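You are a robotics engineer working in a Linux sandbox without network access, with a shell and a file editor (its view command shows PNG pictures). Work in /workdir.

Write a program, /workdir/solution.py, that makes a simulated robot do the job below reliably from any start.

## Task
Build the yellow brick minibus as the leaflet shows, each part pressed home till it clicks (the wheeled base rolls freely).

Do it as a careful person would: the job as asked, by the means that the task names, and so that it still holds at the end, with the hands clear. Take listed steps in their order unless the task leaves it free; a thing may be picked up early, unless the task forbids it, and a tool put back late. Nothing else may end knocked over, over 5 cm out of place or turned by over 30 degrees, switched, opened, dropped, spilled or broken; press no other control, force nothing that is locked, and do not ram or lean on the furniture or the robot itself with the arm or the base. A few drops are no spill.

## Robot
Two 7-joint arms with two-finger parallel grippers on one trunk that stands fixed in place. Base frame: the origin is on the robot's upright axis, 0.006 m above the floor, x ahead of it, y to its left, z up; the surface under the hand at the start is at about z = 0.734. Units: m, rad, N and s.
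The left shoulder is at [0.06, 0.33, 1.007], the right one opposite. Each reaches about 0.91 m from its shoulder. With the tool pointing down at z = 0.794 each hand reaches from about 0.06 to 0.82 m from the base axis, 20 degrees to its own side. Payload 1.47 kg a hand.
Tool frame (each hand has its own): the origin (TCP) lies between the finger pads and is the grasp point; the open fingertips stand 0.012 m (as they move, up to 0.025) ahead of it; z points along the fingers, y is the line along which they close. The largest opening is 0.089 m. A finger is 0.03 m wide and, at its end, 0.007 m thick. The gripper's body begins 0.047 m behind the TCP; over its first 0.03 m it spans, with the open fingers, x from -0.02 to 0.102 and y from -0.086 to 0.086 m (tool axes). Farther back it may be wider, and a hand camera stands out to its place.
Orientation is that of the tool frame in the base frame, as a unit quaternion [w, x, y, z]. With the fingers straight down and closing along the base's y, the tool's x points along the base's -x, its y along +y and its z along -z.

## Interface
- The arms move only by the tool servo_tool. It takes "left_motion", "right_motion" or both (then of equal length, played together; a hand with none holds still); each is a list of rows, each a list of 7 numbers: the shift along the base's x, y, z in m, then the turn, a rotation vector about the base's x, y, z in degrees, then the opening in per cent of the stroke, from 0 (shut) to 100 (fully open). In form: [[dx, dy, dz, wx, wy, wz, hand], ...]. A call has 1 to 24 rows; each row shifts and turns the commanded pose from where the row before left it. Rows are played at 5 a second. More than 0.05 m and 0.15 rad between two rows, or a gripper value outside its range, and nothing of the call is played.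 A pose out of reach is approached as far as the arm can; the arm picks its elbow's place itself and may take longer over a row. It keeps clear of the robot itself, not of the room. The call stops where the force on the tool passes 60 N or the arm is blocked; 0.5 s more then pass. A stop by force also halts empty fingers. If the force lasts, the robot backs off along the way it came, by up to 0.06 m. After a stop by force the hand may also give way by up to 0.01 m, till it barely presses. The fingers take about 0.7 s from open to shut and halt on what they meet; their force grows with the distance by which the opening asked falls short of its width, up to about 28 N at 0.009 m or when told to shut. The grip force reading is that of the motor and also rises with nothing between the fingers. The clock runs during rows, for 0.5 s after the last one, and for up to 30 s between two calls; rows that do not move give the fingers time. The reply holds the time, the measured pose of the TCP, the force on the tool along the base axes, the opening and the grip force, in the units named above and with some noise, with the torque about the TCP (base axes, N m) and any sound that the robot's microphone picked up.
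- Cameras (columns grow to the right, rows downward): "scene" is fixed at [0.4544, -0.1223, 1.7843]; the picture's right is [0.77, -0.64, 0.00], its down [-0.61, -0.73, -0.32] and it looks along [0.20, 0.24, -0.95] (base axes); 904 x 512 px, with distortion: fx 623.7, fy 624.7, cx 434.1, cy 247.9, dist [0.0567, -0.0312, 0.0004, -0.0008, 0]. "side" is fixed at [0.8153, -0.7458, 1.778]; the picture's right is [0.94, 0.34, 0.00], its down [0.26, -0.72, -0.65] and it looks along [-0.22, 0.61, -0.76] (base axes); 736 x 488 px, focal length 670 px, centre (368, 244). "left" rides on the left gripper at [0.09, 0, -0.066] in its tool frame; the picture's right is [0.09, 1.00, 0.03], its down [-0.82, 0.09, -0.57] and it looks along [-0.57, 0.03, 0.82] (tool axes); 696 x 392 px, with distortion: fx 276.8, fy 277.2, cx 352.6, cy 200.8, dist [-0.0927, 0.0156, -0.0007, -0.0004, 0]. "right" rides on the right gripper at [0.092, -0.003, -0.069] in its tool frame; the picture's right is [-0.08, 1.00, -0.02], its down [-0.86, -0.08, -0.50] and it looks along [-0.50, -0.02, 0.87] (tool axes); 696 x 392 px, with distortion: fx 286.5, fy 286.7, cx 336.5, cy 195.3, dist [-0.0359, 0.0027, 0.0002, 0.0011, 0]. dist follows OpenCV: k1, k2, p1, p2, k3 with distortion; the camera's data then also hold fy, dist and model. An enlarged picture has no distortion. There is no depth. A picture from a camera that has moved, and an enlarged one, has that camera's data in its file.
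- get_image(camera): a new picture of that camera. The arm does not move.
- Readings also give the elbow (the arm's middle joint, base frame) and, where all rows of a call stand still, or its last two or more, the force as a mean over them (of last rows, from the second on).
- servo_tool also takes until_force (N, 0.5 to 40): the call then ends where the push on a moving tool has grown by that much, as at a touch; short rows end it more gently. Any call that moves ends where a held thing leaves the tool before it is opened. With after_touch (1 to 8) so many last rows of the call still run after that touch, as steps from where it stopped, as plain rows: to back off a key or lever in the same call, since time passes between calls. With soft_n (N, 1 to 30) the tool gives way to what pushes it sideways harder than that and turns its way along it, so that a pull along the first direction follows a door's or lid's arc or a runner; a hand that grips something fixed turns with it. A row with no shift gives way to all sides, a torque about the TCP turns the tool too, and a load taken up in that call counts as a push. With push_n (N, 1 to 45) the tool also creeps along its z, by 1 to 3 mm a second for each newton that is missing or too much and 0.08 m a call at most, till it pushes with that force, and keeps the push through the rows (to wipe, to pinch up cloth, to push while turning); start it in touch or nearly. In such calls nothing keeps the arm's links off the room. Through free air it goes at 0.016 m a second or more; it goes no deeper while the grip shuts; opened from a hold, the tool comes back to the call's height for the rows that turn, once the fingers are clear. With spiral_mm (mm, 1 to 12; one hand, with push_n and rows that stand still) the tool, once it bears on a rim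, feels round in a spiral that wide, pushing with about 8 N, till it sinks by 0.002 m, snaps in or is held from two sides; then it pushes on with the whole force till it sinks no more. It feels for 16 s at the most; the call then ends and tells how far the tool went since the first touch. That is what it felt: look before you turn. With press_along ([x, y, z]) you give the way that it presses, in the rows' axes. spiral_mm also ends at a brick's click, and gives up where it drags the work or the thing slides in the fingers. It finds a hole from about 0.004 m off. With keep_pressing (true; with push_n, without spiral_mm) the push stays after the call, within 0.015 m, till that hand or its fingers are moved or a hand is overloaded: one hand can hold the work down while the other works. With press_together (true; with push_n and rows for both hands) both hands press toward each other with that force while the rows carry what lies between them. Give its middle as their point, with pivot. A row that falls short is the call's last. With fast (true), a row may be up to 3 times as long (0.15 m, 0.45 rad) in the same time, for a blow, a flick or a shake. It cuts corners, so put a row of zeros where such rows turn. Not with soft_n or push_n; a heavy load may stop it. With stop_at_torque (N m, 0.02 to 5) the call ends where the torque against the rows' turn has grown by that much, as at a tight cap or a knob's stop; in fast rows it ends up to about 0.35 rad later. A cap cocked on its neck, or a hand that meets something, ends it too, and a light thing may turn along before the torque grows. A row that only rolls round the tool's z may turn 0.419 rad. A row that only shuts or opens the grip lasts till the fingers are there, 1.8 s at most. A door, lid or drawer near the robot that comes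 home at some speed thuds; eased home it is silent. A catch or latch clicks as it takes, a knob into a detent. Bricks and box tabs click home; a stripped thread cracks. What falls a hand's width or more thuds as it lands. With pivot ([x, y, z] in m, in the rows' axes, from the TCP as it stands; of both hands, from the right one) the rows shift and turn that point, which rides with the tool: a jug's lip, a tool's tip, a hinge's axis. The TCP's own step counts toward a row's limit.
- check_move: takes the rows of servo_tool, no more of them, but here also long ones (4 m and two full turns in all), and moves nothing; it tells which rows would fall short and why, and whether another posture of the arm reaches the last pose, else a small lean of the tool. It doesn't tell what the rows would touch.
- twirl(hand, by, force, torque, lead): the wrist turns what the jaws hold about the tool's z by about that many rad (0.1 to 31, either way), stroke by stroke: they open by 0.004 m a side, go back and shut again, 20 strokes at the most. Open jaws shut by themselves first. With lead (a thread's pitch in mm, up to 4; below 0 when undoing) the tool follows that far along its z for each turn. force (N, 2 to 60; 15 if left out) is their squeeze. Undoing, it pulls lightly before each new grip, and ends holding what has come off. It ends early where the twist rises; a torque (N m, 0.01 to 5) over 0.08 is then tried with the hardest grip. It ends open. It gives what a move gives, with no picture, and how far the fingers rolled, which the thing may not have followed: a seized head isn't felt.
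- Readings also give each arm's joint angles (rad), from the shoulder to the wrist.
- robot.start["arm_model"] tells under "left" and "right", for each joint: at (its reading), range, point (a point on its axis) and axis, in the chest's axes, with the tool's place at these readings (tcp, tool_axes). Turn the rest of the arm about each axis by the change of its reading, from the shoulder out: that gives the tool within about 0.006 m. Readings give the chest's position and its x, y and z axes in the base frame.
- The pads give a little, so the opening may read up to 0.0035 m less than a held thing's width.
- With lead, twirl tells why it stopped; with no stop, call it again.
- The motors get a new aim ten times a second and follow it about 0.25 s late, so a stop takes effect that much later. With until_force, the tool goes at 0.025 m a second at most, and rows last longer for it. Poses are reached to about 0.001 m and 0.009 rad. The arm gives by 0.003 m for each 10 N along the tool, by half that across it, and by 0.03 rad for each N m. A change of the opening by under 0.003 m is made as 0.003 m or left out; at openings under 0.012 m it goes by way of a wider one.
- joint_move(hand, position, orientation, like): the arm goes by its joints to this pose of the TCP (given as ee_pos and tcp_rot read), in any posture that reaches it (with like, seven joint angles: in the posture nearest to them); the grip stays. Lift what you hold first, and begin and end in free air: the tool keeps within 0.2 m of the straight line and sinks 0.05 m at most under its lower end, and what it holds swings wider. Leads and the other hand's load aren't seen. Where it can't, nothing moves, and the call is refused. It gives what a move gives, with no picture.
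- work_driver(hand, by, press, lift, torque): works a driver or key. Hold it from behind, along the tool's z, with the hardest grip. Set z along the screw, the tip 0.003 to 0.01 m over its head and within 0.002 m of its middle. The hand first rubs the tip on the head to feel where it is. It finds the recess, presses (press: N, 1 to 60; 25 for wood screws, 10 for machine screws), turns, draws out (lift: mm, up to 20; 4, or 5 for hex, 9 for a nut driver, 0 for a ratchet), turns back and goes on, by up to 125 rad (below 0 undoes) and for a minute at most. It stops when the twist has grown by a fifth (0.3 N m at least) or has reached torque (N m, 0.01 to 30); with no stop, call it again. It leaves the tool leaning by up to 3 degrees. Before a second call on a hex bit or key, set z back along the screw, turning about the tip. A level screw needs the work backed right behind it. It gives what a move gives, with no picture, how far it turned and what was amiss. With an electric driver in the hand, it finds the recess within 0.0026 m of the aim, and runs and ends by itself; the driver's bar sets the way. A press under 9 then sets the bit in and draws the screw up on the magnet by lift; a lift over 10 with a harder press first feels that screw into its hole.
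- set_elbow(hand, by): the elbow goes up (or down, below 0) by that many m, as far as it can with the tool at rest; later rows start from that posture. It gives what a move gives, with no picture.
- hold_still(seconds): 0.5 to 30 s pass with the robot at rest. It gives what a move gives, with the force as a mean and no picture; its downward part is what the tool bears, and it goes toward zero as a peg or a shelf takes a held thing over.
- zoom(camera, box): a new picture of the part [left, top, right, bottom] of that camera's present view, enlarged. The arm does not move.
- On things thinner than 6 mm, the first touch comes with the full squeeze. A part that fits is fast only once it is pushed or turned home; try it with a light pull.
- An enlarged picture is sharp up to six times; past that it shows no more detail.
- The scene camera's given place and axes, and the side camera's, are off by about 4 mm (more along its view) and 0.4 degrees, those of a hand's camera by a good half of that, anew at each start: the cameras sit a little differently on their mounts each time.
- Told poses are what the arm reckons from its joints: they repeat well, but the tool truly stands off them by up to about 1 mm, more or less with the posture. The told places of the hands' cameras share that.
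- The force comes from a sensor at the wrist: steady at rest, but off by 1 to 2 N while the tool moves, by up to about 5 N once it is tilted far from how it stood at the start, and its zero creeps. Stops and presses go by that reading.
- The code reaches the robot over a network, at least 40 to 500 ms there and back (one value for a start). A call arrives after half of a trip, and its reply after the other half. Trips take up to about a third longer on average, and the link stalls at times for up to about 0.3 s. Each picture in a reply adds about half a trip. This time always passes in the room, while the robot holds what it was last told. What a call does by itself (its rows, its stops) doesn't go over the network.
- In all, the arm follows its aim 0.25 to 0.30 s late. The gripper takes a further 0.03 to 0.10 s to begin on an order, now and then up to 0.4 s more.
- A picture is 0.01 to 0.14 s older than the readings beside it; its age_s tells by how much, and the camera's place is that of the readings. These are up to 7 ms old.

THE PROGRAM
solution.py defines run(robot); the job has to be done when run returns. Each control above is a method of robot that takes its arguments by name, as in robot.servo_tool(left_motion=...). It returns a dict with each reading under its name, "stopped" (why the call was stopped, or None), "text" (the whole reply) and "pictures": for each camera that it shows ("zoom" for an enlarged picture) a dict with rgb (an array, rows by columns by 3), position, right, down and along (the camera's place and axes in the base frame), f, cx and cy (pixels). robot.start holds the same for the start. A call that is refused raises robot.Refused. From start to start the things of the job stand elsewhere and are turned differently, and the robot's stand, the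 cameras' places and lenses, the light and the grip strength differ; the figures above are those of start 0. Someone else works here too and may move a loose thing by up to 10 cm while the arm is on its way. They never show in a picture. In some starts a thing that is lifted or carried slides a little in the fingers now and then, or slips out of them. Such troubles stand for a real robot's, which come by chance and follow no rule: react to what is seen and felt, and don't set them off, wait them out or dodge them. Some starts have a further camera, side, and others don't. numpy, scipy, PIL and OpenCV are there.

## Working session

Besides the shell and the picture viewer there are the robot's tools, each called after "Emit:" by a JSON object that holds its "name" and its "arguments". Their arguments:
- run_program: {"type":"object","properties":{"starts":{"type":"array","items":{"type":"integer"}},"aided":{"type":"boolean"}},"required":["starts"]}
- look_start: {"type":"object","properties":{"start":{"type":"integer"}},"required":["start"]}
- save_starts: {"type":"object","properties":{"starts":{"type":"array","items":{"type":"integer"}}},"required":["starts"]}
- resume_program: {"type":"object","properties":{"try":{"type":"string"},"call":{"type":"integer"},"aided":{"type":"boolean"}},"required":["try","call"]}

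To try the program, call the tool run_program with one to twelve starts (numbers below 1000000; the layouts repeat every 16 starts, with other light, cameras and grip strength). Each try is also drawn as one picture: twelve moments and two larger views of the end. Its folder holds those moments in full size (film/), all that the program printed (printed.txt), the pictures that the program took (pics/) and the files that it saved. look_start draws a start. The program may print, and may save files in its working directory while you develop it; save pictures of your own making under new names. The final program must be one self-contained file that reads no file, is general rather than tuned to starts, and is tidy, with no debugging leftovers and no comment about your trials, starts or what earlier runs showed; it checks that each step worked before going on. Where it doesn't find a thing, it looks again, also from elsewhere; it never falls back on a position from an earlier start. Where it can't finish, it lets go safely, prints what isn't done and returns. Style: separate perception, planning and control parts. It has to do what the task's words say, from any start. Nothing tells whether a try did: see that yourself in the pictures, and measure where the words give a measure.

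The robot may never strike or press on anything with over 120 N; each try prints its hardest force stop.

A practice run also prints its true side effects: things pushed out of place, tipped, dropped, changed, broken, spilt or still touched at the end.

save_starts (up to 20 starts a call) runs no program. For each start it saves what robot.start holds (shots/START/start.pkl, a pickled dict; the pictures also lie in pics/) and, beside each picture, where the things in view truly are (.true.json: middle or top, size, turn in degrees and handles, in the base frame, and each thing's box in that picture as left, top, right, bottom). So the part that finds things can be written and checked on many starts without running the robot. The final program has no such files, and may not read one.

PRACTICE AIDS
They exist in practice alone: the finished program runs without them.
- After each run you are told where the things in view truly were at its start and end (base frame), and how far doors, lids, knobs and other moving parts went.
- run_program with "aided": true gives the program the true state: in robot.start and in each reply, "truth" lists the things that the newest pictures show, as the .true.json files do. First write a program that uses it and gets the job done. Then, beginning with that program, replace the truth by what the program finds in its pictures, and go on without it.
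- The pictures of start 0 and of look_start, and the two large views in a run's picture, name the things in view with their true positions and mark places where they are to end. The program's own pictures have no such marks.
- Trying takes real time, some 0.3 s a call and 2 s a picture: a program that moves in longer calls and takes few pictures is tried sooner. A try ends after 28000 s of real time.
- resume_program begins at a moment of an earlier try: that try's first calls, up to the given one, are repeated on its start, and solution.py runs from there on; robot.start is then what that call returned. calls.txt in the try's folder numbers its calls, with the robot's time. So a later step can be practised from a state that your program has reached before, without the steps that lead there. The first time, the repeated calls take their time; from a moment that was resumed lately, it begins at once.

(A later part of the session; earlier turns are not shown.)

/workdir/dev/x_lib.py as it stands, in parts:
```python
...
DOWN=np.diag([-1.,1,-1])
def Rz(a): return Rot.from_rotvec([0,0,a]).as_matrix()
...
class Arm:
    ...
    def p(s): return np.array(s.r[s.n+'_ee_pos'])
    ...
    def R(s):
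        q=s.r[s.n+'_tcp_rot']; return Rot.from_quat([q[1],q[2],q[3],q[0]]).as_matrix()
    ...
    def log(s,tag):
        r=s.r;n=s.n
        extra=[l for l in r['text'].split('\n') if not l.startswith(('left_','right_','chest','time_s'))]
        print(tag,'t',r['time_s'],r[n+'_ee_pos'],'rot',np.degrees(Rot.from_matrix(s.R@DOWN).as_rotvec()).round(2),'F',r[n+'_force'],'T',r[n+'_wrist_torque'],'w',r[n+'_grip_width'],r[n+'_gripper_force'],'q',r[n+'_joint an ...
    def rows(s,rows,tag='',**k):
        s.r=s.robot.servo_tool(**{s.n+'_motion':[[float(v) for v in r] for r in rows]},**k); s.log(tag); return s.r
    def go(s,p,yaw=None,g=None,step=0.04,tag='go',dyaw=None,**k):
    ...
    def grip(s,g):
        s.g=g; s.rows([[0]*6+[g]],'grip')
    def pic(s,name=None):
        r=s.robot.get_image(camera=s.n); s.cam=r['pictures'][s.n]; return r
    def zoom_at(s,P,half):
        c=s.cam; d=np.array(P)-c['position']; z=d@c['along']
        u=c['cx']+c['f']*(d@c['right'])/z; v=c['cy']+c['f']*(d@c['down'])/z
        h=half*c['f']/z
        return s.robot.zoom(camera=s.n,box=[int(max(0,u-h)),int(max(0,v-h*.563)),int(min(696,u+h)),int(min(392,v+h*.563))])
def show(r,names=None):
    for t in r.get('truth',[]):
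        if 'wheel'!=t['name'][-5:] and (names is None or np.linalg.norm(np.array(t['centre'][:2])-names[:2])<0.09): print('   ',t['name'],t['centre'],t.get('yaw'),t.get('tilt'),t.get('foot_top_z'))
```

```bash
cd /workdir; cat > dev/mont.py <<'EOF'
import sys,glob,os,numpy as np,cv2
from PIL import Image
def mont(files,out='/workdir/pics/m.png',cols=2,w=696,h=392):
    ims=[]
    for f in files:
        a=np.array(Image.open(f).convert('RGB')) if isinstance(f,str) else f.copy()
        s=min(w/a.shape[1],h/a.shape[0]); a=cv2.resize(a,(int(a.shape[1]*s),int(a.shape[0]*s)),interpolation=cv2.INTER_AREA)
        c=np.zeros((h,w,3),'uint8'); c[:a.shape[0],:a.shape[1]]=a
        if isinstance(f,str): cv2.putText(c,os.path.basename(f)[:-4],(5,15),0,0.5,(255,0,255),1)
        ims.append(c)
    while len(ims)%cols: ims.append(np.zeros((h,w,3),'uint8'))
    Image.fromarray(np.vstack([np.hstack(ims[i:i+cols]) for i in range(0,len(ims),cols)])).save(out)
if __name__=='__main__':
    d=glob.glob(f'/workdir/runs/{int(sys.argv[1]):03d}_*')[0]
    fs=[]
    for n in sys.argv[2:]:
        fs+=sorted(glob.glob(f'{d}/pics/{int(n):03d}_*.png')) if n.isdigit() else sorted(glob.glob(f'{d}/{n}'))
    if len(fs)>6: mont(fs,cols=3,w=500,h=282)
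    else: mont(fs)
EOF
python3 dev/mont.py 7 7 11 17 18 44 49
```

```text
(no output)
```

View /workdir/pics/m.png

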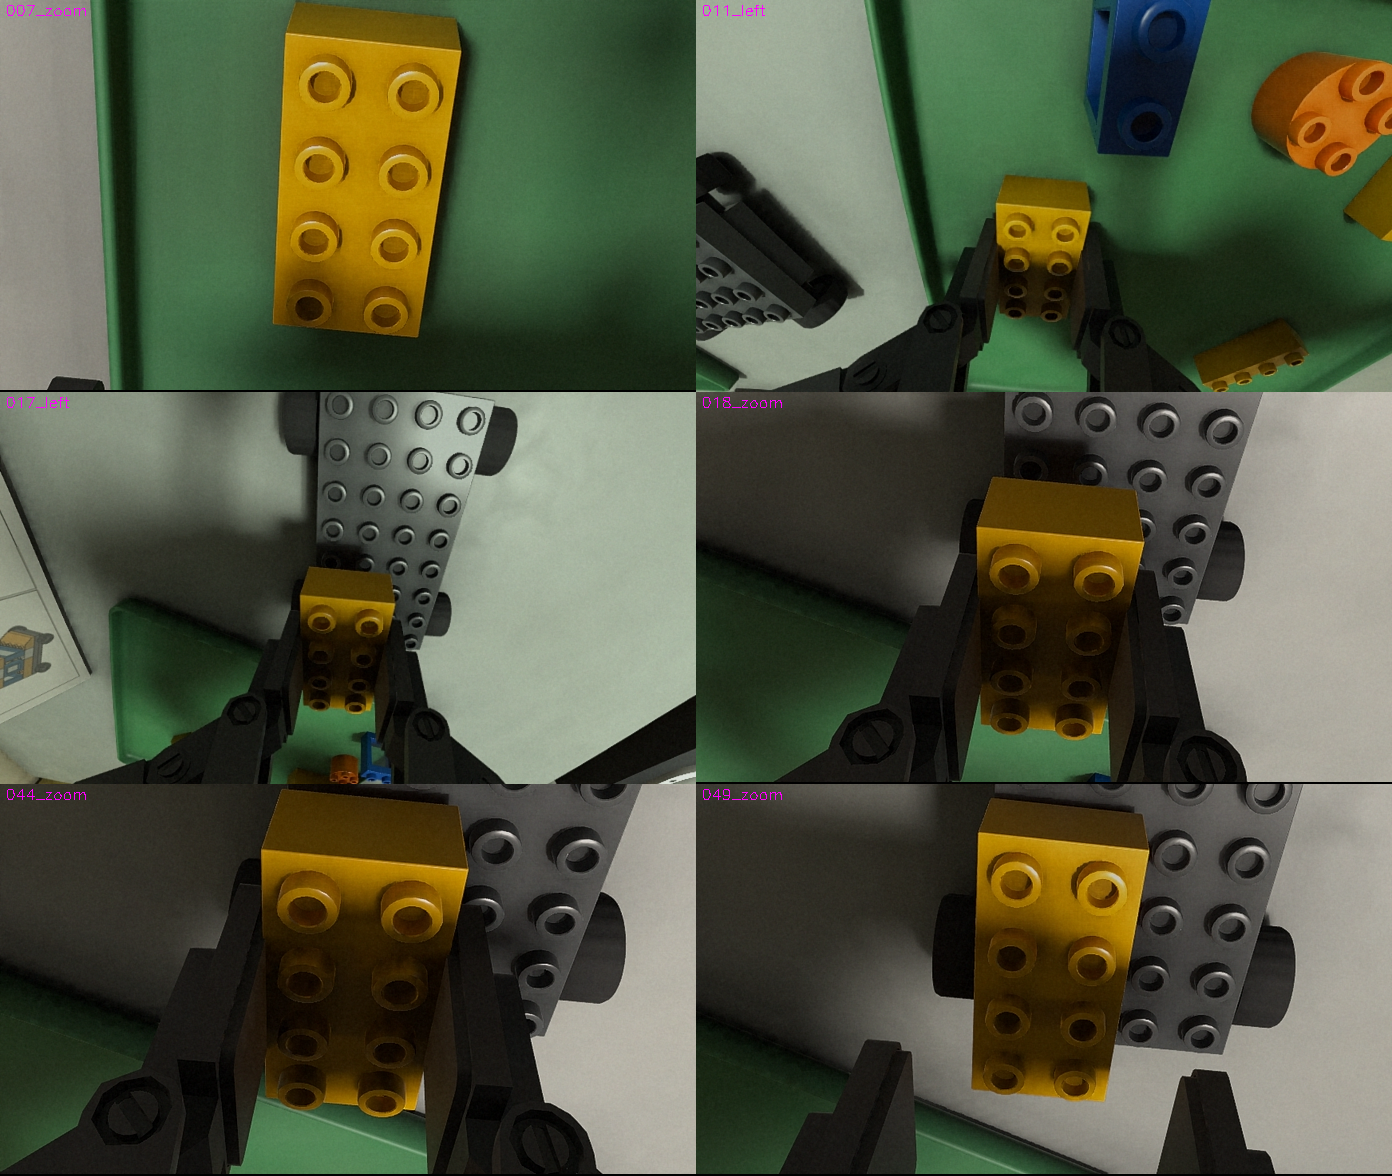

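```bash
cd /workdir; cat runs/007_start0/calls.txt | head -24; cat > dev/x2.py <<'EOF'
def run(robot):
    L=Arm(robot,'left'); L.g=0
    tgt=np.array([0.635,0.218,0.766])
    L.rows([[0]*7]*2,'still')
    L.rows([[0]*7]*4,'spiral',push_n=35,spiral_mm=3)
    print(L.r.keys())
    r=L.pic(); show(r,tgt)
    L.rows([[0]*7]*3,'still')
    L.rows([[0]*7]*10,'push',push_n=45)
    r=L.pic(); show(r,tgt)
    L.rows([[0]*7]*3,'still')
    L.grip(50)
    L.go(L.p+[0,0,0.06])
    r=L.pic(); show(r,tgt); L.zoom_at(tgt+[0,0,0.01],0.08)
EOF
sed -i "s/extra=\[l for l in r\['text'\].split('\\\\n') if not l.startswith(('left_','right_','chest','time_s'))\]/extra=[l for l in r['text'].split('\\\\n') if not l.startswith(('left_','right_','chest','time_s','stopped')) and 'joints allow' not in l]/" dev/x_lib.py
cat dev/x_lib.py dev/x2.py > solution.py
```

```text
1 0.1 s check_move
2 0.3 s check_move
3 0.4 s check_move
4 2.7 s servo_tool
5 3.8 s servo_tool
6 4.1 s get_image
7 4.4 s zoom
8 6.1 s servo_tool
9 7.2 s servo_tool
10 7.4 s get_image
11 7.7 s zoom
12 9.0 s servo_tool
13 12.5 s servo_tool
14 13.4 s servo_tool
15 13.6 s get_image
16 13.8 s zoom
17 14.8 s servo_tool
18 17.1 s servo_tool
19 18.4 s servo_tool
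20 19.9 s servo_tool
21 21.4 s servo_tool
22 22.9 s servo_tool
23 24.5 s servo_tool
24 26.0 s servo_tool
```

Emit:
{"name": "resume_program", "arguments": {"try": "007_start0", "call": 19, "aided": true}}

```text
start 0: the program ran to its end; ended at 47 s after 11 calls; force stops 0; side effects: none; picture: runs/008_start0/film.png
truly, at the start (base frame, m): dark grey wheeled base middle [0.63, 0.183, 0.752], turned -72.0 degrees; yellow two-by-four brick middle [0.804, -0.136, 0.75], turned -51.0 degrees; yellow two-by-four brick middle [0.557, 0.521, 0.75], turned -7.0 degrees; white two-by-four brick middle [0.665, 0.002, 0.75], turned 59.0 degrees; yellow two-by-four sloped brick middle [0.703, 0.508, 0.75], turned 50.0 degrees; blue one-by-four window frame middle [0.719, -0.115, 0.759], turned -135.0 degrees; blue one-by-two window frame middle [0.599, 0.005, 0.759], turned -158.0 degrees; blue one-by-two window frame middle [0.532, 0.389, 0.759], turned 0.0 degrees; blue one-by-four window frame middle [0.667, -0.113, 0.759], turned 86.0 degrees; yellow two-by-four brick middle [0.582, -0.094, 0.75], turned 96.0 degrees; white two-by-four brick middle [0.738, -0.209, 0.75], turned 171.0 degrees; yellow two-by-four brick middle [0.608, 0.367, 0.75], turned 176.0 degrees; orange round brick middle [0.542, 0.454, 0.75], turned 59.0 degrees; toy wheel middle [0.577, 0.218, 0.748], turned to 0.0 degrees (shut 0.0, open 360.0); toy wheel middle [0.653, 0.242, 0.748], turned to 0.0 degrees (shut 0.0, open 360.0); toy wheel middle [0.607, 0.124, 0.748], turned to 0.0 degrees (shut 0.0, open 360.0)
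truly, at the end (base frame, m): dark grey wheeled base middle [0.634, 0.172, 0.752], turned -72.0 degrees; yellow two-by-four brick middle [0.804, -0.136, 0.75], turned -51.0 degrees; yellow two-by-four brick middle [0.557, 0.521, 0.75], turned -7.0 degrees; white two-by-four brick middle [0.665, 0.002, 0.75], turned 59.0 degrees; yellow two-by-four sloped brick middle [0.703, 0.508, 0.75], turned 50.0 degrees; blue one-by-four window frame middle [0.719, -0.115, 0.759], turned -135.0 degrees; blue one-by-two window frame middle [0.599, 0.005, 0.759], turned -158.0 degrees; blue one-by-two window frame middle [0.532, 0.389, 0.759], turned 0.0 degrees; blue one-by-four window frame middle [0.667, -0.113, 0.759], turned 86.0 degrees; yellow two-by-four brick middle [0.582, -0.094, 0.75], turned 96.0 degrees; white two-by-four brick middle [0.738, -0.209, 0.75], turned 171.0 degrees; yellow two-by-four brick middle [0.639, 0.208, 0.778], turned -72.0 degrees; orange round brick middle [0.542, 0.454, 0.75], turned 59.0 degrees; toy wheel middle [0.657, 0.231, 0.748], turned to 40.6 degrees (shut 0.0, open 360.0); toy wheel middle [0.581, 0.206, 0.748], turned to 58.5 degrees (shut 0.0, open 360.0); toy wheel middle [0.687, 0.138, 0.748], turned to 70.3 degrees (shut 0.0, open 360.0)
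truly, parts that move: toy wheel turns from 0 (shut) to 360 (open) degrees: 0 at the start, -0.7 to 0 on the way, -0.5 at the end; toy wheel turns from 0 (shut) to 360 (open) degrees: 0 at the start, 0 to 0 on the way, 0 at the end; toy wheel turns from 0 (shut) to 360 (open) degrees: 0 at the start, 0 to 0 on the way, 0 at the end; toy wheel turns from 0 (shut) to 360 (open) degrees: 0 at the start, -0.3 to 0 on the way, -0.3 at the end; toy wheel turns from 0 (shut) to 360 (open) degrees: -0.7 at the start, -0.7 to -0.5 on the way, -0.5 at the end; toy wheel turns from 0 (shut) to 360 (open) degrees: 0.9 at the start, 0.9 to 1 on the way, 1 at the end; toy wheel turns from 0 (shut) to 360 (open) degrees: 15.5 at the start, 15.5 to 15.6 on the way, 15.6 at the end; toy wheel turns from 0 (shut) to 360 (open) degrees: 36.2 at the start, 36.2 to 36.2 on the way, 36.2 at the end
still t 19.5 [0.6358, 0.2187, 0.7995] rot [  0.13  -0.4  108.23] F [-0.1, -0.1, -0.2] T [0.02, -0.01, 0.01] w 0.0315 27.7 q [2.581, -0.871, -2.178, 1.679, -0.822, 1.045, -0.572] stop None []
spiral t 36.8 [0.6357, 0.2185, 0.7977] rot [  0.53  -0.13 108.23] F [3.7, 1.2, 6.2] T [-0.09, -0.01, 0.02] w 0.0315 27.6 q [2.566, -0.902, -2.145, 1.667, -0.853, 1.073, -0.56] stop None ['the left tool went since the first touch: [-0.0007, 0.0016, -0.0016]']
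dict_keys(['stopped', 'text', 'time_s', 'left_ee_pos', 'left_tcp_rot', 'left_force', 'left_mean force', 'left_wrist_torque', 'left_grip_width', 'left_gripper_force', 'left_joint angles', 'left_elbow', 'right_ee_pos', 'right_tcp_rot', 'right_force', 'right_mean force', 'right_wrist_torque', 'right_grip_width', 'right_gripper_force', 'right_joint angles', 'right_elbow', "left joints allow a turn about the tool's z of", 'the left tool went since the first touch', 'chest position', 'chest axes', 'truth', 'pictures'])
    dark grey wheeled base [0.631, 0.182, 0.752] -72.0 0 [0.734, 0.77]
    yellow two-by-four brick [0.636, 0.218, 0.78] -72.0 0 [0.769, 0.792]
still t 38.4 [0.6356, 0.2185, 0.7977] rot [  0.4   -0.13 108.23] F [3.7, 1.1, 6.4] T [-0.06, 0.0, -0.01] w 0.0315 28.0 q [2.566, -0.902, -2.145, 1.667, -0.853, 1.073, -0.56] stop None []
push t 41.1 [0.6387, 0.2088, 0.7948] rot [ -0.4    0.27 108.23] F [-5.0, -1.6, 45.3] T [-0.06, 0.64, 0.14] w 0.0315 27.7 q [2.581, -0.925, -2.143, 1.651, -0.866, 1.066, -0.548] stop None ['heard: click']
    dark grey wheeled base [0.634, 0.173, 0.752] -72.0 0 [0.734, 0.77]
    yellow two-by-four brick [0.639, 0.208, 0.778] -72.0 0 [0.766, 0.789]
still t 42.6 [0.6387, 0.2088, 0.7948] rot [ -0.4    0.27 108.14] F [-5.4, -1.8, 45.5] T [0.05, 0.69, 0.06] w 0.0315 28.1 q [2.581, -0.925, -2.143, 1.651, -0.866, 1.066, -0.55] stop None []
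grip t 44.7 [0.639, 0.2086, 0.7947] rot [ -0.13   0.53 108.07] F [0.0, 0.2, -0.2] T [-0.02, 0.01, 0.01] w 0.0445 0.1 q [2.581, -0.929, -2.138, 1.646, -0.866, 1.075, -0.55] stop None []
go t 46.0 [0.6315, 0.2175, 0.8238] rot [  0.8   -0.27 108.23] F [0.0, -0.2, -0.1] T [0.03, -0.01, 0.01] w 0.0445 0.0 q [2.536, -0.869, -2.091, 1.669, -0.833, 1.127, -0.562] stop None []
    dark grey wheeled base [0.634, 0.172, 0.752] -72.0 0 [0.734, 0.77]
    yellow two-by-four brick [0.639, 0.208, 0.778] -72.0 0 [0.766, 0.789]
```

```bash
cd /workdir; cat > dev/x3.py <<'EOF'
def run(robot):
    L=Arm(robot,'left'); R=Arm(robot,'right')
    # right camera looks horizontally toward +y at the left gripper
    Rt=Rz(np.radians(-270))@Rot.from_rotvec([0,np.radians(-70),0]).as_matrix()@DOWN
    q=Rot.from_matrix(Rt).as_quat()
    L.r=robot.joint_move(hand='left',position=[0.45,0.25,0.95],orientation=[0,0,1,0],like=[0.2,0,0,1.5,0,1.5,-2.9]); L.log('jm')
    R.r=robot.joint_move(hand='right',position=[0.45,-0.08,1.08],orientation=[q[3],q[0],q[1],q[2]]); R.log('jm')
    R.pic(); R.zoom_at(L.p+[0,0,0.1],0.26)
    L.go(L.p,dyaw=np.pi/2)
    R.zoom_at(L.p+[0,0,0.1],0.26)
    R.zoom_at(L.p+[0,0,0.03],0.11)
    L.grip(72); R.zoom_at(L.p+[0,0,0.03],0.11)
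    L.grip(18); R.zoom_at(L.p+[0,0,0.03],0.11)
    L.grip(0); R.zoom_at(L.p+[0,0,0.03],0.11)
    # positioning
    L.go([0.62,0.2,0.85],np.radians(108))
    rng=np.random.default_rng(0)
    cmd=np.zeros(6); p0=L.p.copy(); R0=L.R.copy()
    def err(tag):
        print('   ERR',tag,(1000*(L.p-p0-cmd[:3])).round(1),(np.degrees(Rot.from_matrix(L.R@R0.T).as_rotvec())).round(2))
    L.log=lambda tag:None
    for amp in (0.002,0.004):
      for i in range(6):
        d=rng.normal(size=3); d*=0.008/np.linalg.norm(d); d-=cmd[:3]
        L.rows([list(d)+[0,0,0,0]]); cmd[:3]+=d; err('move')
        t=np.arange(1,13); a=(1-t/12)
        ph=t*np.pi/2
        path=np.c_[amp*a*np.cos(ph),amp*a*np.sin(ph),amp*a*np.sin(ph)*0.5,amp*400*a*np.cos(ph),amp*400*a*np.sin(ph),amp*400*a*np.cos(ph)]
        rows=np.diff(np.vstack([np.zeros(6),path]),axis=0)
        L.rows([list(r)+[0] for r in rows]); err('dith %g'%amp)
    for ax in (0,1,2):
        for sg in (1,-1):
            for i in range(8):
                d=np.zeros(3); d[ax]=sg*0.0004
                L.rows([list(d)+[0,0,0,0]]); cmd[:3]+=d; err('step %d %d'%(ax,sg))
    Arm.log(L,'end')
EOF
cat dev/x_lib.py dev/x3.py > solution.py
```

```text
(no output)
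```

Emit:
{"name": "run_program", "arguments": {"starts": [0], "aided": true}}

```text
start 0: the program ran to its end; ended at 110 s after 86 calls; force stops 0; side effects: none; picture: runs/009_start0/film.png
truly, at the start (base frame, m): dark grey wheeled base middle [0.63, 0.183, 0.752], turned -72.0 degrees; yellow two-by-four brick middle [0.804, -0.136, 0.75], turned -51.0 degrees; yellow two-by-four brick middle [0.557, 0.521, 0.75], turned -7.0 degrees; white two-by-four brick middle [0.665, 0.002, 0.75], turned 59.0 degrees; yellow two-by-four sloped brick middle [0.703, 0.508, 0.75], turned 50.0 degrees; blue one-by-four window frame middle [0.719, -0.115, 0.759], turned -135.0 degrees; blue one-by-two window frame middle [0.599, 0.005, 0.759], turned -158.0 degrees; blue one-by-two window frame middle [0.532, 0.389, 0.759], turned 0.0 degrees; blue one-by-four window frame middle [0.667, -0.113, 0.759], turned 86.0 degrees; yellow two-by-four brick middle [0.582, -0.094, 0.75], turned 96.0 degrees; white two-by-four brick middle [0.738, -0.209, 0.75], turned 171.0 degrees; yellow two-by-four brick middle [0.608, 0.367, 0.75], turned 176.0 degrees; orange round brick middle [0.542, 0.454, 0.75], turned 59.0 degrees; toy wheel middle [0.577, 0.218, 0.748], turned to 0.0 degrees (shut 0.0, open 360.0); toy wheel middle [0.653, 0.242, 0.748], turned to 0.0 degrees (shut 0.0, open 360.0); toy wheel middle [0.607, 0.124, 0.748], turned to 0.0 degrees (shut 0.0, open 360.0)
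truly, at the end (base frame, m): dark grey wheeled base middle [0.63, 0.183, 0.752], turned -72.0 degrees; yellow two-by-four brick middle [0.804, -0.136, 0.75], turned -51.0 degrees; yellow two-by-four brick middle [0.557, 0.521, 0.75], turned -7.0 degrees; white two-by-four brick middle [0.665, 0.002, 0.75], turned 59.0 degrees; yellow two-by-four sloped brick middle [0.703, 0.508, 0.75], turned 50.0 degrees; blue one-by-four window frame middle [0.719, -0.115, 0.759], turned -135.0 degrees; blue one-by-two window frame middle [0.599, 0.005, 0.759], turned -158.0 degrees; blue one-by-two window frame middle [0.532, 0.389, 0.759], turned 0.0 degrees; blue one-by-four window frame middle [0.667, -0.113, 0.759], turned 86.0 degrees; yellow two-by-four brick middle [0.582, -0.094, 0.75], turned 96.0 degrees; white two-by-four brick middle [0.738, -0.209, 0.75], turned 171.0 degrees; yellow two-by-four brick middle [0.608, 0.367, 0.75], turned 176.0 degrees; orange round brick middle [0.542, 0.454, 0.75], turned 59.0 degrees; toy wheel middle [0.653, 0.242, 0.748], turned to 0.0 degrees (shut 0.0, open 360.0); toy wheel middle [0.577, 0.218, 0.748], turned to 0.0 degrees (shut 0.0, open 360.0); toy wheel middle [0.683, 0.149, 0.748], turned to 0.0 degrees (shut 0.0, open 360.0)
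truly, parts that move: toy wheel turns from 0 (shut) to 360 (open) degrees: 0 at the start, 0 to 0 on the way, 0 at the end; toy wheel turns from 0 (shut) to 360 (open) degrees: 0 at the start, 0 to 0 on the way, 0 at the end; toy wheel turns from 0 (shut) to 360 (open) degrees: 0 at the start, 0 to 0 on the way, 0 at the end; toy wheel turns from 0 (shut) to 360 (open) degrees: 0 at the start, 0 to 0 on the way, 0 at the end
0.48  0.08 -0.41]
   ERR step 0 1 [-1.  -0.1 -0.3] [ 0.48  0.08 -0.41]
   ERR step 0 1 [-0.7  0.8 -0.1] [ 0.48  0.08 -0.41]
   ERR step 0 1 [-1.2  0.7 -0.1] [ 0.48  0.08 -0.41]
   ERR step 0 -1 [-0.8  0.7 -0.1] [ 0.48  0.08 -0.41]
   ERR step 0 -1 [-0.4  0.7 -0.1] [ 0.48  0.08 -0.41]
   ERR step 0 -1 [-0.5 -0.3 -0.1] [ 0.48  0.08 -0.41]
   ERR step 0 -1 [-0.8  0.4 -0.1] [ 0.48  0.08 -0.41]
   ERR step 0 -1 [-0.4  0.4  0. ] [ 0.48  0.08 -0.41]
   ERR step 0 -1 [-0.   0.4  0. ] [ 0.48  0.08 -0.41]
   ERR step 0 -1 [-1.4  0.3 -0.1] [ 0.48  0.08 -0.41]
   ERR step 0 -1 [-0.8  0.3  0. ] [ 0.48  0.08 -0.41]
   ERR step 1 1 [-0.8 -0.   0. ] [ 0.48  0.08 -0.41]
   ERR step 1 1 [-0.8 -0.4  0. ] [ 0.48  0.08 -0.41]
   ERR step 1 1 [-1.   0.7 -0.1] [ 0.48  0.08 -0.41]
   ERR step 1 1 [-1.   0.2  0. ] [ 0.48  0.08 -0.41]
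   ERR step 1 1 [-1.  -0.2  0. ] [ 0.48  0.08 -0.41]
   ERR step 1 1 [-0.2 -0.   0. ] [ 0.48  0.08 -0.41]
   ERR step 1 1 [-1.3  0.3  0.1] [ 0.48  0.08 -0.41]
   ERR step 1 1 [-1.2 -0.1  0.1] [ 0.48  0.08 -0.41]
   ERR step 1 -1 [-1.3  0.3  0.1] [ 0.48  0.08 -0.41]
   ERR step 1 -1 [-1.3  0.7  0.1] [ 0.48  0.08 -0.41]
   ERR step 1 -1 [-0.3  0.6 -0.1] [ 0.48  0.08 -0.41]
   ERR step 1 -1 [-1.1 -0.1 -0.1] [ 0.48  0.08 -0.41]
   ERR step 1 -1 [-1.   0.4 -0.1] [ 0.48  0.08 -0.41]
   ERR step 1 -1 [-1.   0.8 -0.1] [ 0.48  0.08 -0.41]
   ERR step 1 -1 [-1.  -0.2 -0.1] [ 0.48  0.08 -0.41]
   ERR step 1 -1 [-0.9  0.5  0. ] [ 0.48  0.08 -0.41]
   ERR step 2 1 [-0.9  0.5 -0.4] [ 0.48  0.08 -0.41]
   ERR step 2 1 [-0.6  0.3  0.5] [ 0.48  0.08 -0.41]
   ERR step 2 1 [-0.6  0.3  0.1] [ 0.48  0.08 -0.41]
   ERR step 2 1 [-0.7  0.4  0.5] [ 0.48  0.08 -0.41]
   ERR step 2 1 [-0.6  0.4  0.2] [ 0.48  0.08 -0.41]
   ERR step 2 1 [-0.6  0.4 -0.2] [ 0.48  0.08 -0.41]
   ERR step 2 1 [-0.6  0.5  0.5] [ 0.48  0.08 -0.41]
   ERR step 2 1 [-0.7  0.5  0. ] [ 0.48  0.08 -0.41]
   ERR step 2 -1 [-0.7  0.5  0.4] [ 0.48  0.08 -0.41]
   ERR step 2 -1 [-0.7  0.5  0.8] [ 0.48  0.08 -0.41]
   ERR step 2 -1 [-0.7  0.4 -0.1] [ 0.48  0.08 -0.41]
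   ERR step 2 -1 [-0.7  0.4  0.4] [ 0.48  0.08 -0.41]
   ERR step 2 -1 [-0.7  0.6 -0.2] [ 0.48  0.08 -0.41]
   ERR step 2 -1 [-0.7  0.6  0.2] [ 0.48  0.08 -0.41]
   ERR step 2 -1 [-0.7  0.5  0.6] [ 0.48  0.08 -0.41]
   ERR step 2 -1 [-0.7  0.6 -0.1] [ 0.48  0.08 -0.41]
end t 109.5 [0.6269, 0.2032, 0.8535] rot [  0.13  -0.53 107.57] F [0.0, 0.0, -0.3] T [0.0, 0.0, 0.01] w 0.0 22.8 q [0.536, 0.515, -0.37, 1.717, 0.211, 0.948, -1.176] stop None []
```

```bash
cd /workdir; d=$(ls -d runs/* | tail -1); cat $d/printed.txt | cut -c1-300 | head -40; python3 dev/mont.py 9 'pics/*zoom.png'
```

```text
jm t 1.9 [0.4498, 0.25, 0.9501] rot [0.23 0.   0.11] F [0.0, 0.2, 0.1] T [-0.03, -0.01, 0.0] w 0.0887 0.1 q [0.798, -0.26, -0.559, 2.321, -0.161, 1.049, -2.805] stop None []
jm t 7.0 [0.4499, -0.0803, 1.0805] rot [ 54.51 -54.38  77.28] F [-1.0, 0.0, -1.1] T [0.17, -0.13, -0.21] w 0.0887 0.0 q [0.188, -0.215, -0.089, 2.318, 1.3, 1.302, 1.094] stop None []
go t 10.8 [0.4497, 0.2502, 0.9502] rot [ 0.13  0.13 90.08] F [-0.3, -0.2, -0.2] T [0.02, -0.02, 0.02] w 0.0887 0.1 q [0.586, -0.234, -0.365, 2.321, -0.094, 1.044, -1.29] stop None []
grip t 12.6 [0.4495, 0.2499, 0.9504] rot [ 0.13  0.13 90.  ] F [-0.1, -0.2, -0.1] T [0.02, -0.01, 0.01] w 0.064 0.2 q [0.588, -0.234, -0.365, 2.321, -0.094, 1.044, -1.292] stop None []
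grip t 14.1 [0.4495, 0.2499, 0.9504] rot [ 0.13  0.13 90.  ] F [-0.3, 0.0, -0.1] T [-0.01, -0.03, 0.02] w 0.0156 0.0 q [0.588, -0.234, -0.365, 2.321, -0.094, 1.044, -1.292] stop None []
grip t 15.5 [0.4495, 0.2499, 0.9504] rot [ 0.13  0.13 90.  ] F [-0.1, 0.0, 0.0] T [-0.01, -0.02, 0.02] w 0.0 23.0 q [0.588, -0.234, -0.365, 2.321, -0.094, 1.044, -1.292] stop None []
go t 17.6 [0.6213, 0.2001, 0.8494] rot [ -0.27  -0.13 107.98] F [0.5, -0.4, -0.1] T [0.05, 0.06, 0.01] w 0.0 22.8 q [0.545, 0.504, -0.368, 1.749, 0.218, 0.927, -1.173] stop None []
   ERR move [-1.  -0.3  0.7] [0. 0. 0.]
   ERR dith 0.002 [-1.1  0.1  0.6] [-0.05  0.32 -0.  ]
   ERR move [-0.9 -0.1  0.3] [ 0.02  0.41 -0.  ]
   ERR dith 0.002 [-0.8  0.3  0.3] [0.04 0.25 0.  ]
   ERR move [-1.  -0.7  0.3] [-0.02  0.16 -0.16]
   ERR dith 0.002 [-0.9  0.2  0. ] [-0.12  0.23  0.09]
   ERR move [-0.6  0.3 -0.4] [-0.09  0.07  0.16]
   ERR dith 0.002 [-0.6  0.4  0.7] [0.07 0.09 0.16]
   ERR move [-0.9  0.4  0.5] [0.07 0.09 0.16]
   ERR dith 0.002 [-0.8  0.3  0.4] [0.23 0.12 0.  ]
   ERR move [-0.8  0.3  0.4] [0.23 0.12 0.  ]
   ERR dith 0.002 [-0.8  0.   0.5] [0.2  0.28 0.  ]
   ERR move [-0.7 -0.4  0.1] [-0.05  0.32 -0.  ]
   ERR dith 0.004 [-0.8  0.   0.4] [ 0.48  0.08 -0.16]
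   ERR move [-0.4  0.3  0.4] [ 0.48  0.08 -0.16]
   ERR dith 0.004 [-0.9 -0.1  0.2] [ 0.3   0.21 -0.16]
   ERR move [-1.2 -0.2  0.6] [ 0.2   0.28 -0.16]
   ERR dith 0.004 [-1.   0.1  0.2] [ 0.32  0.05 -0.41]
   ERR move [-1.3  0.7 -0.5] [ 0.48  0.08 -0.41]
   ERR dith 0.004 [-0.4  0.2  0.1] [ 0.32  0.05 -0.16]
   ERR move [-0.5  0.8  0.7] [ 0.32  0.05 -0.16]
   ERR dith 0.004 [-0.9  0.6  0. ] [ 0.48  0.08 -0.48]
   ERR move [-1.   0.8 -0.1] [ 0.48  0.08 -0.48]
   ERR dith 0.004 [-0.8  0.6 -0.1] [ 0.48  0.08 -0.41]
   ERR step 0 1 [-1.1  0.6 -0.2] [ 0.48  0.08 -0.41]
   ERR step 0 1 [-0.6 -0.3  0.1] [ 0.48  0.08 -0.41]
   ERR step 0 1 [-0.4  0.8  0.1] [ 0.48  0.08 -0.41]
   ERR step 0 1 [-0.9  0.7  0. ] [ 0.48  0.08 -0.41]
   ERR step 0 1 [-1.3  0.7  0. ] [ 0.48  0.08 -0.41]
   ERR step 0 1 [-1.  -0.1 -0.3] [ 0.48  0.08 -0.41]
   ERR step 0 1 [-0.7  0.8 -0.1] [ 0.48  0.08 -0.41]
   ERR step 0 1 [-1.2  0.7 -0.1] [ 0.48  0.08 -0.41]
   ERR step 0 -1 [-0.8  0.7 -0.1] [ 0.48  0.08 -0.41]
```

View /workdir/pics/m.png

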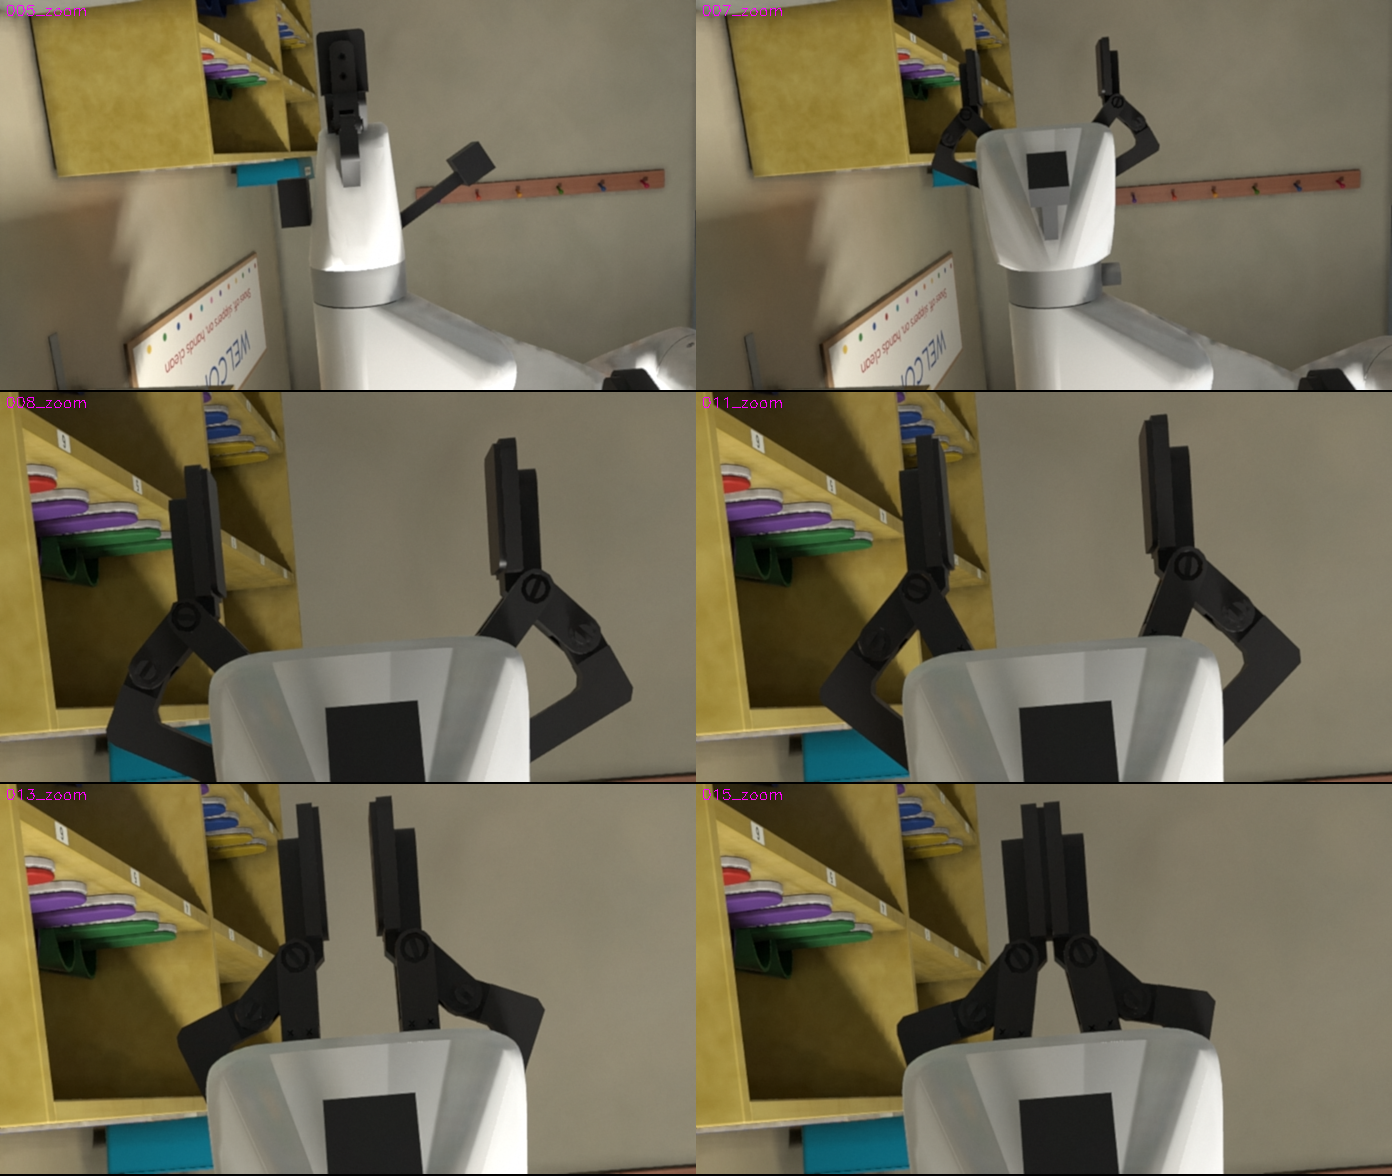

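```bash
cd /workdir; cat > dev/x3.py <<'EOF'
def run(robot):
    L=Arm(robot,'left'); R=Arm(robot,'right')
    L.go([0.62,0.2,0.82],np.radians(108))
    rng=np.random.default_rng(0)
    cmd=np.zeros(6); p0=L.p.copy(); R0=L.R.copy(); q0=np.array(L.r['left_joint angles'])
    def err(tag):
        print('%10s'%tag,(1000*cmd[:3]).round(1),(1000*(L.p-p0)).round(1),(np.degrees(Rot.from_matrix(L.R@R0.T).as_rotvec())).round(2),(1000*(np.array(L.r['left_joint angles'])-q0)).round(0))
    L.log=lambda tag:None
    for i in range(4):
        L.rows([[0]*7]); err('still')
    for ax in (0,1,2):
        for sg in (1,-1):
            for i in range(14):
                d=np.zeros(3); d[ax]=sg*0.0003
                L.rows([list(d)+[0,0,0,0]]); cmd[:3]+=d; err('step %d %d'%(ax,sg))
    for ax in (3,4,5):
        for sg in (1,-1):
            for i in range(10):
                d=np.zeros(7); d[ax]=sg*0.1
                L.rows([list(d)]); err('rot %d %d'%(ax,sg))
    Arm.log(L,'end')
EOF
cat dev/x_lib.py dev/x3.py > solution.py
```

```text
(no output)
```

Emit:
{"name": "run_program", "arguments": {"starts": [0], "aided": true}}

```text
start 0: the program ran to its end; ended at 139 s after 149 calls; force stops 0; side effects: none; picture: runs/010_start0/film.png
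truly, at the start (base frame, m): dark grey wheeled base middle [0.63, 0.183, 0.752], turned -72.0 degrees; yellow two-by-four brick middle [0.804, -0.136, 0.75], turned -51.0 degrees; yellow two-by-four brick middle [0.557, 0.521, 0.75], turned -7.0 degrees; white two-by-four brick middle [0.665, 0.002, 0.75], turned 59.0 degrees; yellow two-by-four sloped brick middle [0.703, 0.508, 0.75], turned 50.0 degrees; blue one-by-four window frame middle [0.719, -0.115, 0.759], turned -135.0 degrees; blue one-by-two window frame middle [0.599, 0.005, 0.759], turned -158.0 degrees; blue one-by-two window frame middle [0.532, 0.389, 0.759], turned 0.0 degrees; blue one-by-four window frame middle [0.667, -0.113, 0.759], turned 86.0 degrees; yellow two-by-four brick middle [0.582, -0.094, 0.75], turned 96.0 degrees; white two-by-four brick middle [0.738, -0.209, 0.75], turned 171.0 degrees; yellow two-by-four brick middle [0.608, 0.367, 0.75], turned 176.0 degrees; orange round brick middle [0.542, 0.454, 0.75], turned 59.0 degrees; toy wheel middle [0.577, 0.218, 0.748], turned to 0.0 degrees (shut 0.0, open 360.0); toy wheel middle [0.653, 0.242, 0.748], turned to 0.0 degrees (shut 0.0, open 360.0); toy wheel middle [0.607, 0.124, 0.748], turned to 0.0 degrees (shut 0.0, open 360.0)
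truly, at the end (base frame, m): dark grey wheeled base middle [0.63, 0.183, 0.752], turned -72.0 degrees; yellow two-by-four brick middle [0.804, -0.136, 0.75], turned -51.0 degrees; yellow two-by-four brick middle [0.557, 0.521, 0.75], turned -7.0 degrees; white two-by-four brick middle [0.665, 0.002, 0.75], turned 59.0 degrees; yellow two-by-four sloped brick middle [0.703, 0.508, 0.75], turned 50.0 degrees; blue one-by-four window frame middle [0.719, -0.115, 0.759], turned -135.0 degrees; blue one-by-two window frame middle [0.599, 0.005, 0.759], turned -158.0 degrees; blue one-by-two window frame middle [0.532, 0.389, 0.759], turned 0.0 degrees; blue one-by-four window frame middle [0.667, -0.113, 0.759], turned 86.0 degrees; yellow two-by-four brick middle [0.582, -0.094, 0.75], turned 96.0 degrees; white two-by-four brick middle [0.738, -0.209, 0.75], turned 171.0 degrees; yellow two-by-four brick middle [0.608, 0.367, 0.75], turned 176.0 degrees; orange round brick middle [0.542, 0.454, 0.75], turned 59.0 degrees; toy wheel middle [0.577, 0.218, 0.748], turned to 0.0 degrees (shut 0.0, open 360.0); toy wheel middle [0.653, 0.242, 0.748], turned to 0.0 degrees (shut 0.0, open 360.0); toy wheel middle [0.607, 0.124, 0.748], turned to 0.0 degrees (shut 0.0, open 360.0)
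truly, parts that move: toy wheel turns from 0 (shut) to 360 (open) degrees: 0 at the start, 0 to 0 on the way, 0 at the end; toy wheel turns from 0 (shut) to 360 (open) degrees: 0 at the start, 0 to 0 on the way, 0 at the end; toy wheel turns from 0 (shut) to 360 (open) degrees: 0 at the start, 0 to 0 on the way, 0 at the end
 4 -1 [0. 0. 0.] [-0.5 -0.1  0.2] [ 0.36  0.3  -0.07] [ -2.  -7.  10.  -7. -10.  16.   3.]
  rot 4 -1 [0. 0. 0.] [-0.5 -0.1  0.3] [ 0.36  0.3  -0.07] [ -2.  -5.  10.  -7. -10.  16.   3.]
  rot 4 -1 [0. 0. 0.] [-0.5 -0.1  0.3] [ 0.36  0.3  -0.07] [ -2.  -5.  10.  -7. -10.  16.   3.]
  rot 4 -1 [0. 0. 0.] [-0.5 -0.1  0.2] [ 0.36  0.3  -0.07] [ -2.  -5.  10.  -7. -10.  16.   3.]
  rot 4 -1 [0. 0. 0.] [-0.4  0.1  0.4] [-0.07 -0.09  0.  ] [ -9.  -3.  14.   4. -10.   2.   5.]
   rot 5 1 [0. 0. 0.] [-0.6  0.   0.3] [ 0.09 -0.07  0.  ] [ -9.  -3.  14.   4. -10.   4.   5.]
   rot 5 1 [0. 0. 0.] [-0.6  0.   0.3] [ 0.09 -0.07  0.  ] [ -9.  -3.  14.   4. -10.   4.   5.]
   rot 5 1 [0. 0. 0.] [-0.6  0.   0.2] [ 0.09 -0.07  0.41] [-9. -2. 12.  4. -9.  2. 12.]
   rot 5 1 [0. 0. 0.] [-0.6  0.   0.3] [ 0.09 -0.07  0.41] [-9. -2. 12.  4. -9.  2. 12.]
   rot 5 1 [0. 0. 0.] [-0.6  0.   0.3] [ 0.09 -0.07  0.41] [-9. -2. 12.  4. -9.  2. 12.]
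   rot 5 1 [0. 0. 0.] [-0.6  0.   0.3] [ 0.09 -0.07  0.41] [ -9.  -2.  12.   4. -10.   2.  12.]
   rot 5 1 [0. 0. 0.] [-0.6  0.   0.3] [ 0.09 -0.07  0.41] [-9. -2. 12.  4. -9.  2. 12.]
   rot 5 1 [0. 0. 0.] [-0.6  0.   0.2] [ 0.09 -0.07  0.99] [-7. -2. 10.  4. -9.  2. 21.]
   rot 5 1 [0. 0. 0.] [-0.6  0.   0.3] [ 0.09 -0.07  0.99] [-7. -2. 10.  4. -9.  2. 21.]
   rot 5 1 [0. 0. 0.] [-0.6  0.   0.3] [ 0.09 -0.07  0.99] [-7. -2. 10.  4. -9.  2. 21.]
  rot 5 -1 [0. 0. 0.] [-0.6  0.   0.3] [ 0.09 -0.07  0.99] [-7. -2. 10.  4. -9.  2. 21.]
  rot 5 -1 [0. 0. 0.] [-0.6  0.   0.3] [ 0.09 -0.07  0.99] [-7. -2. 10.  4. -9.  2. 21.]
  rot 5 -1 [0. 0. 0.] [-0.6  0.   0.3] [ 0.09 -0.07  0.99] [-7. -2. 10.  4. -9.  2. 21.]
  rot 5 -1 [0. 0. 0.] [-0.6  0.   0.3] [ 0.09 -0.07  0.99] [-7. -2. 10.  4. -9.  2. 21.]
  rot 5 -1 [0. 0. 0.] [-0.5  0.1  0.3] [-0.07 -0.09  0.41] [ -9.  -2.  14.   4. -10.   4.  12.]
  rot 5 -1 [0. 0. 0.] [-0.6  0.   0.3] [ 0.09 -0.07  0.41] [ -9.  -2.  12.   4. -10.   4.  12.]
  rot 5 -1 [0. 0. 0.] [-0.6  0.   0.3] [ 0.09 -0.07  0.41] [ -9.  -2.  12.   4. -10.   4.  12.]
  rot 5 -1 [0. 0. 0.] [-0.6  0.   0.3] [ 0.09 -0.07  0.41] [ -9.  -2.  14.   4. -10.   4.  12.]
  rot 5 -1 [0. 0. 0.] [-0.6  0.   0.3] [ 0.09 -0.07  0.41] [ -9.  -2.  12.   4. -10.   4.  12.]
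  rot 5 -1 [0. 0. 0.] [-0.5  0.   0.3] [-0.07 -0.09 -0.16] [-11.  -3.  15.   4. -12.   4.   5.]
end t 138.9 [0.6204, 0.1998, 0.82] rot [ -0.13   0.27 107.82] F [0.2, -0.3, -0.3] T [0.04, 0.03, 0.0] w 0.0 23.0 q [2.635, -0.745, -2.243, 1.737, -0.677, 1.002, -0.611] stop None []
```

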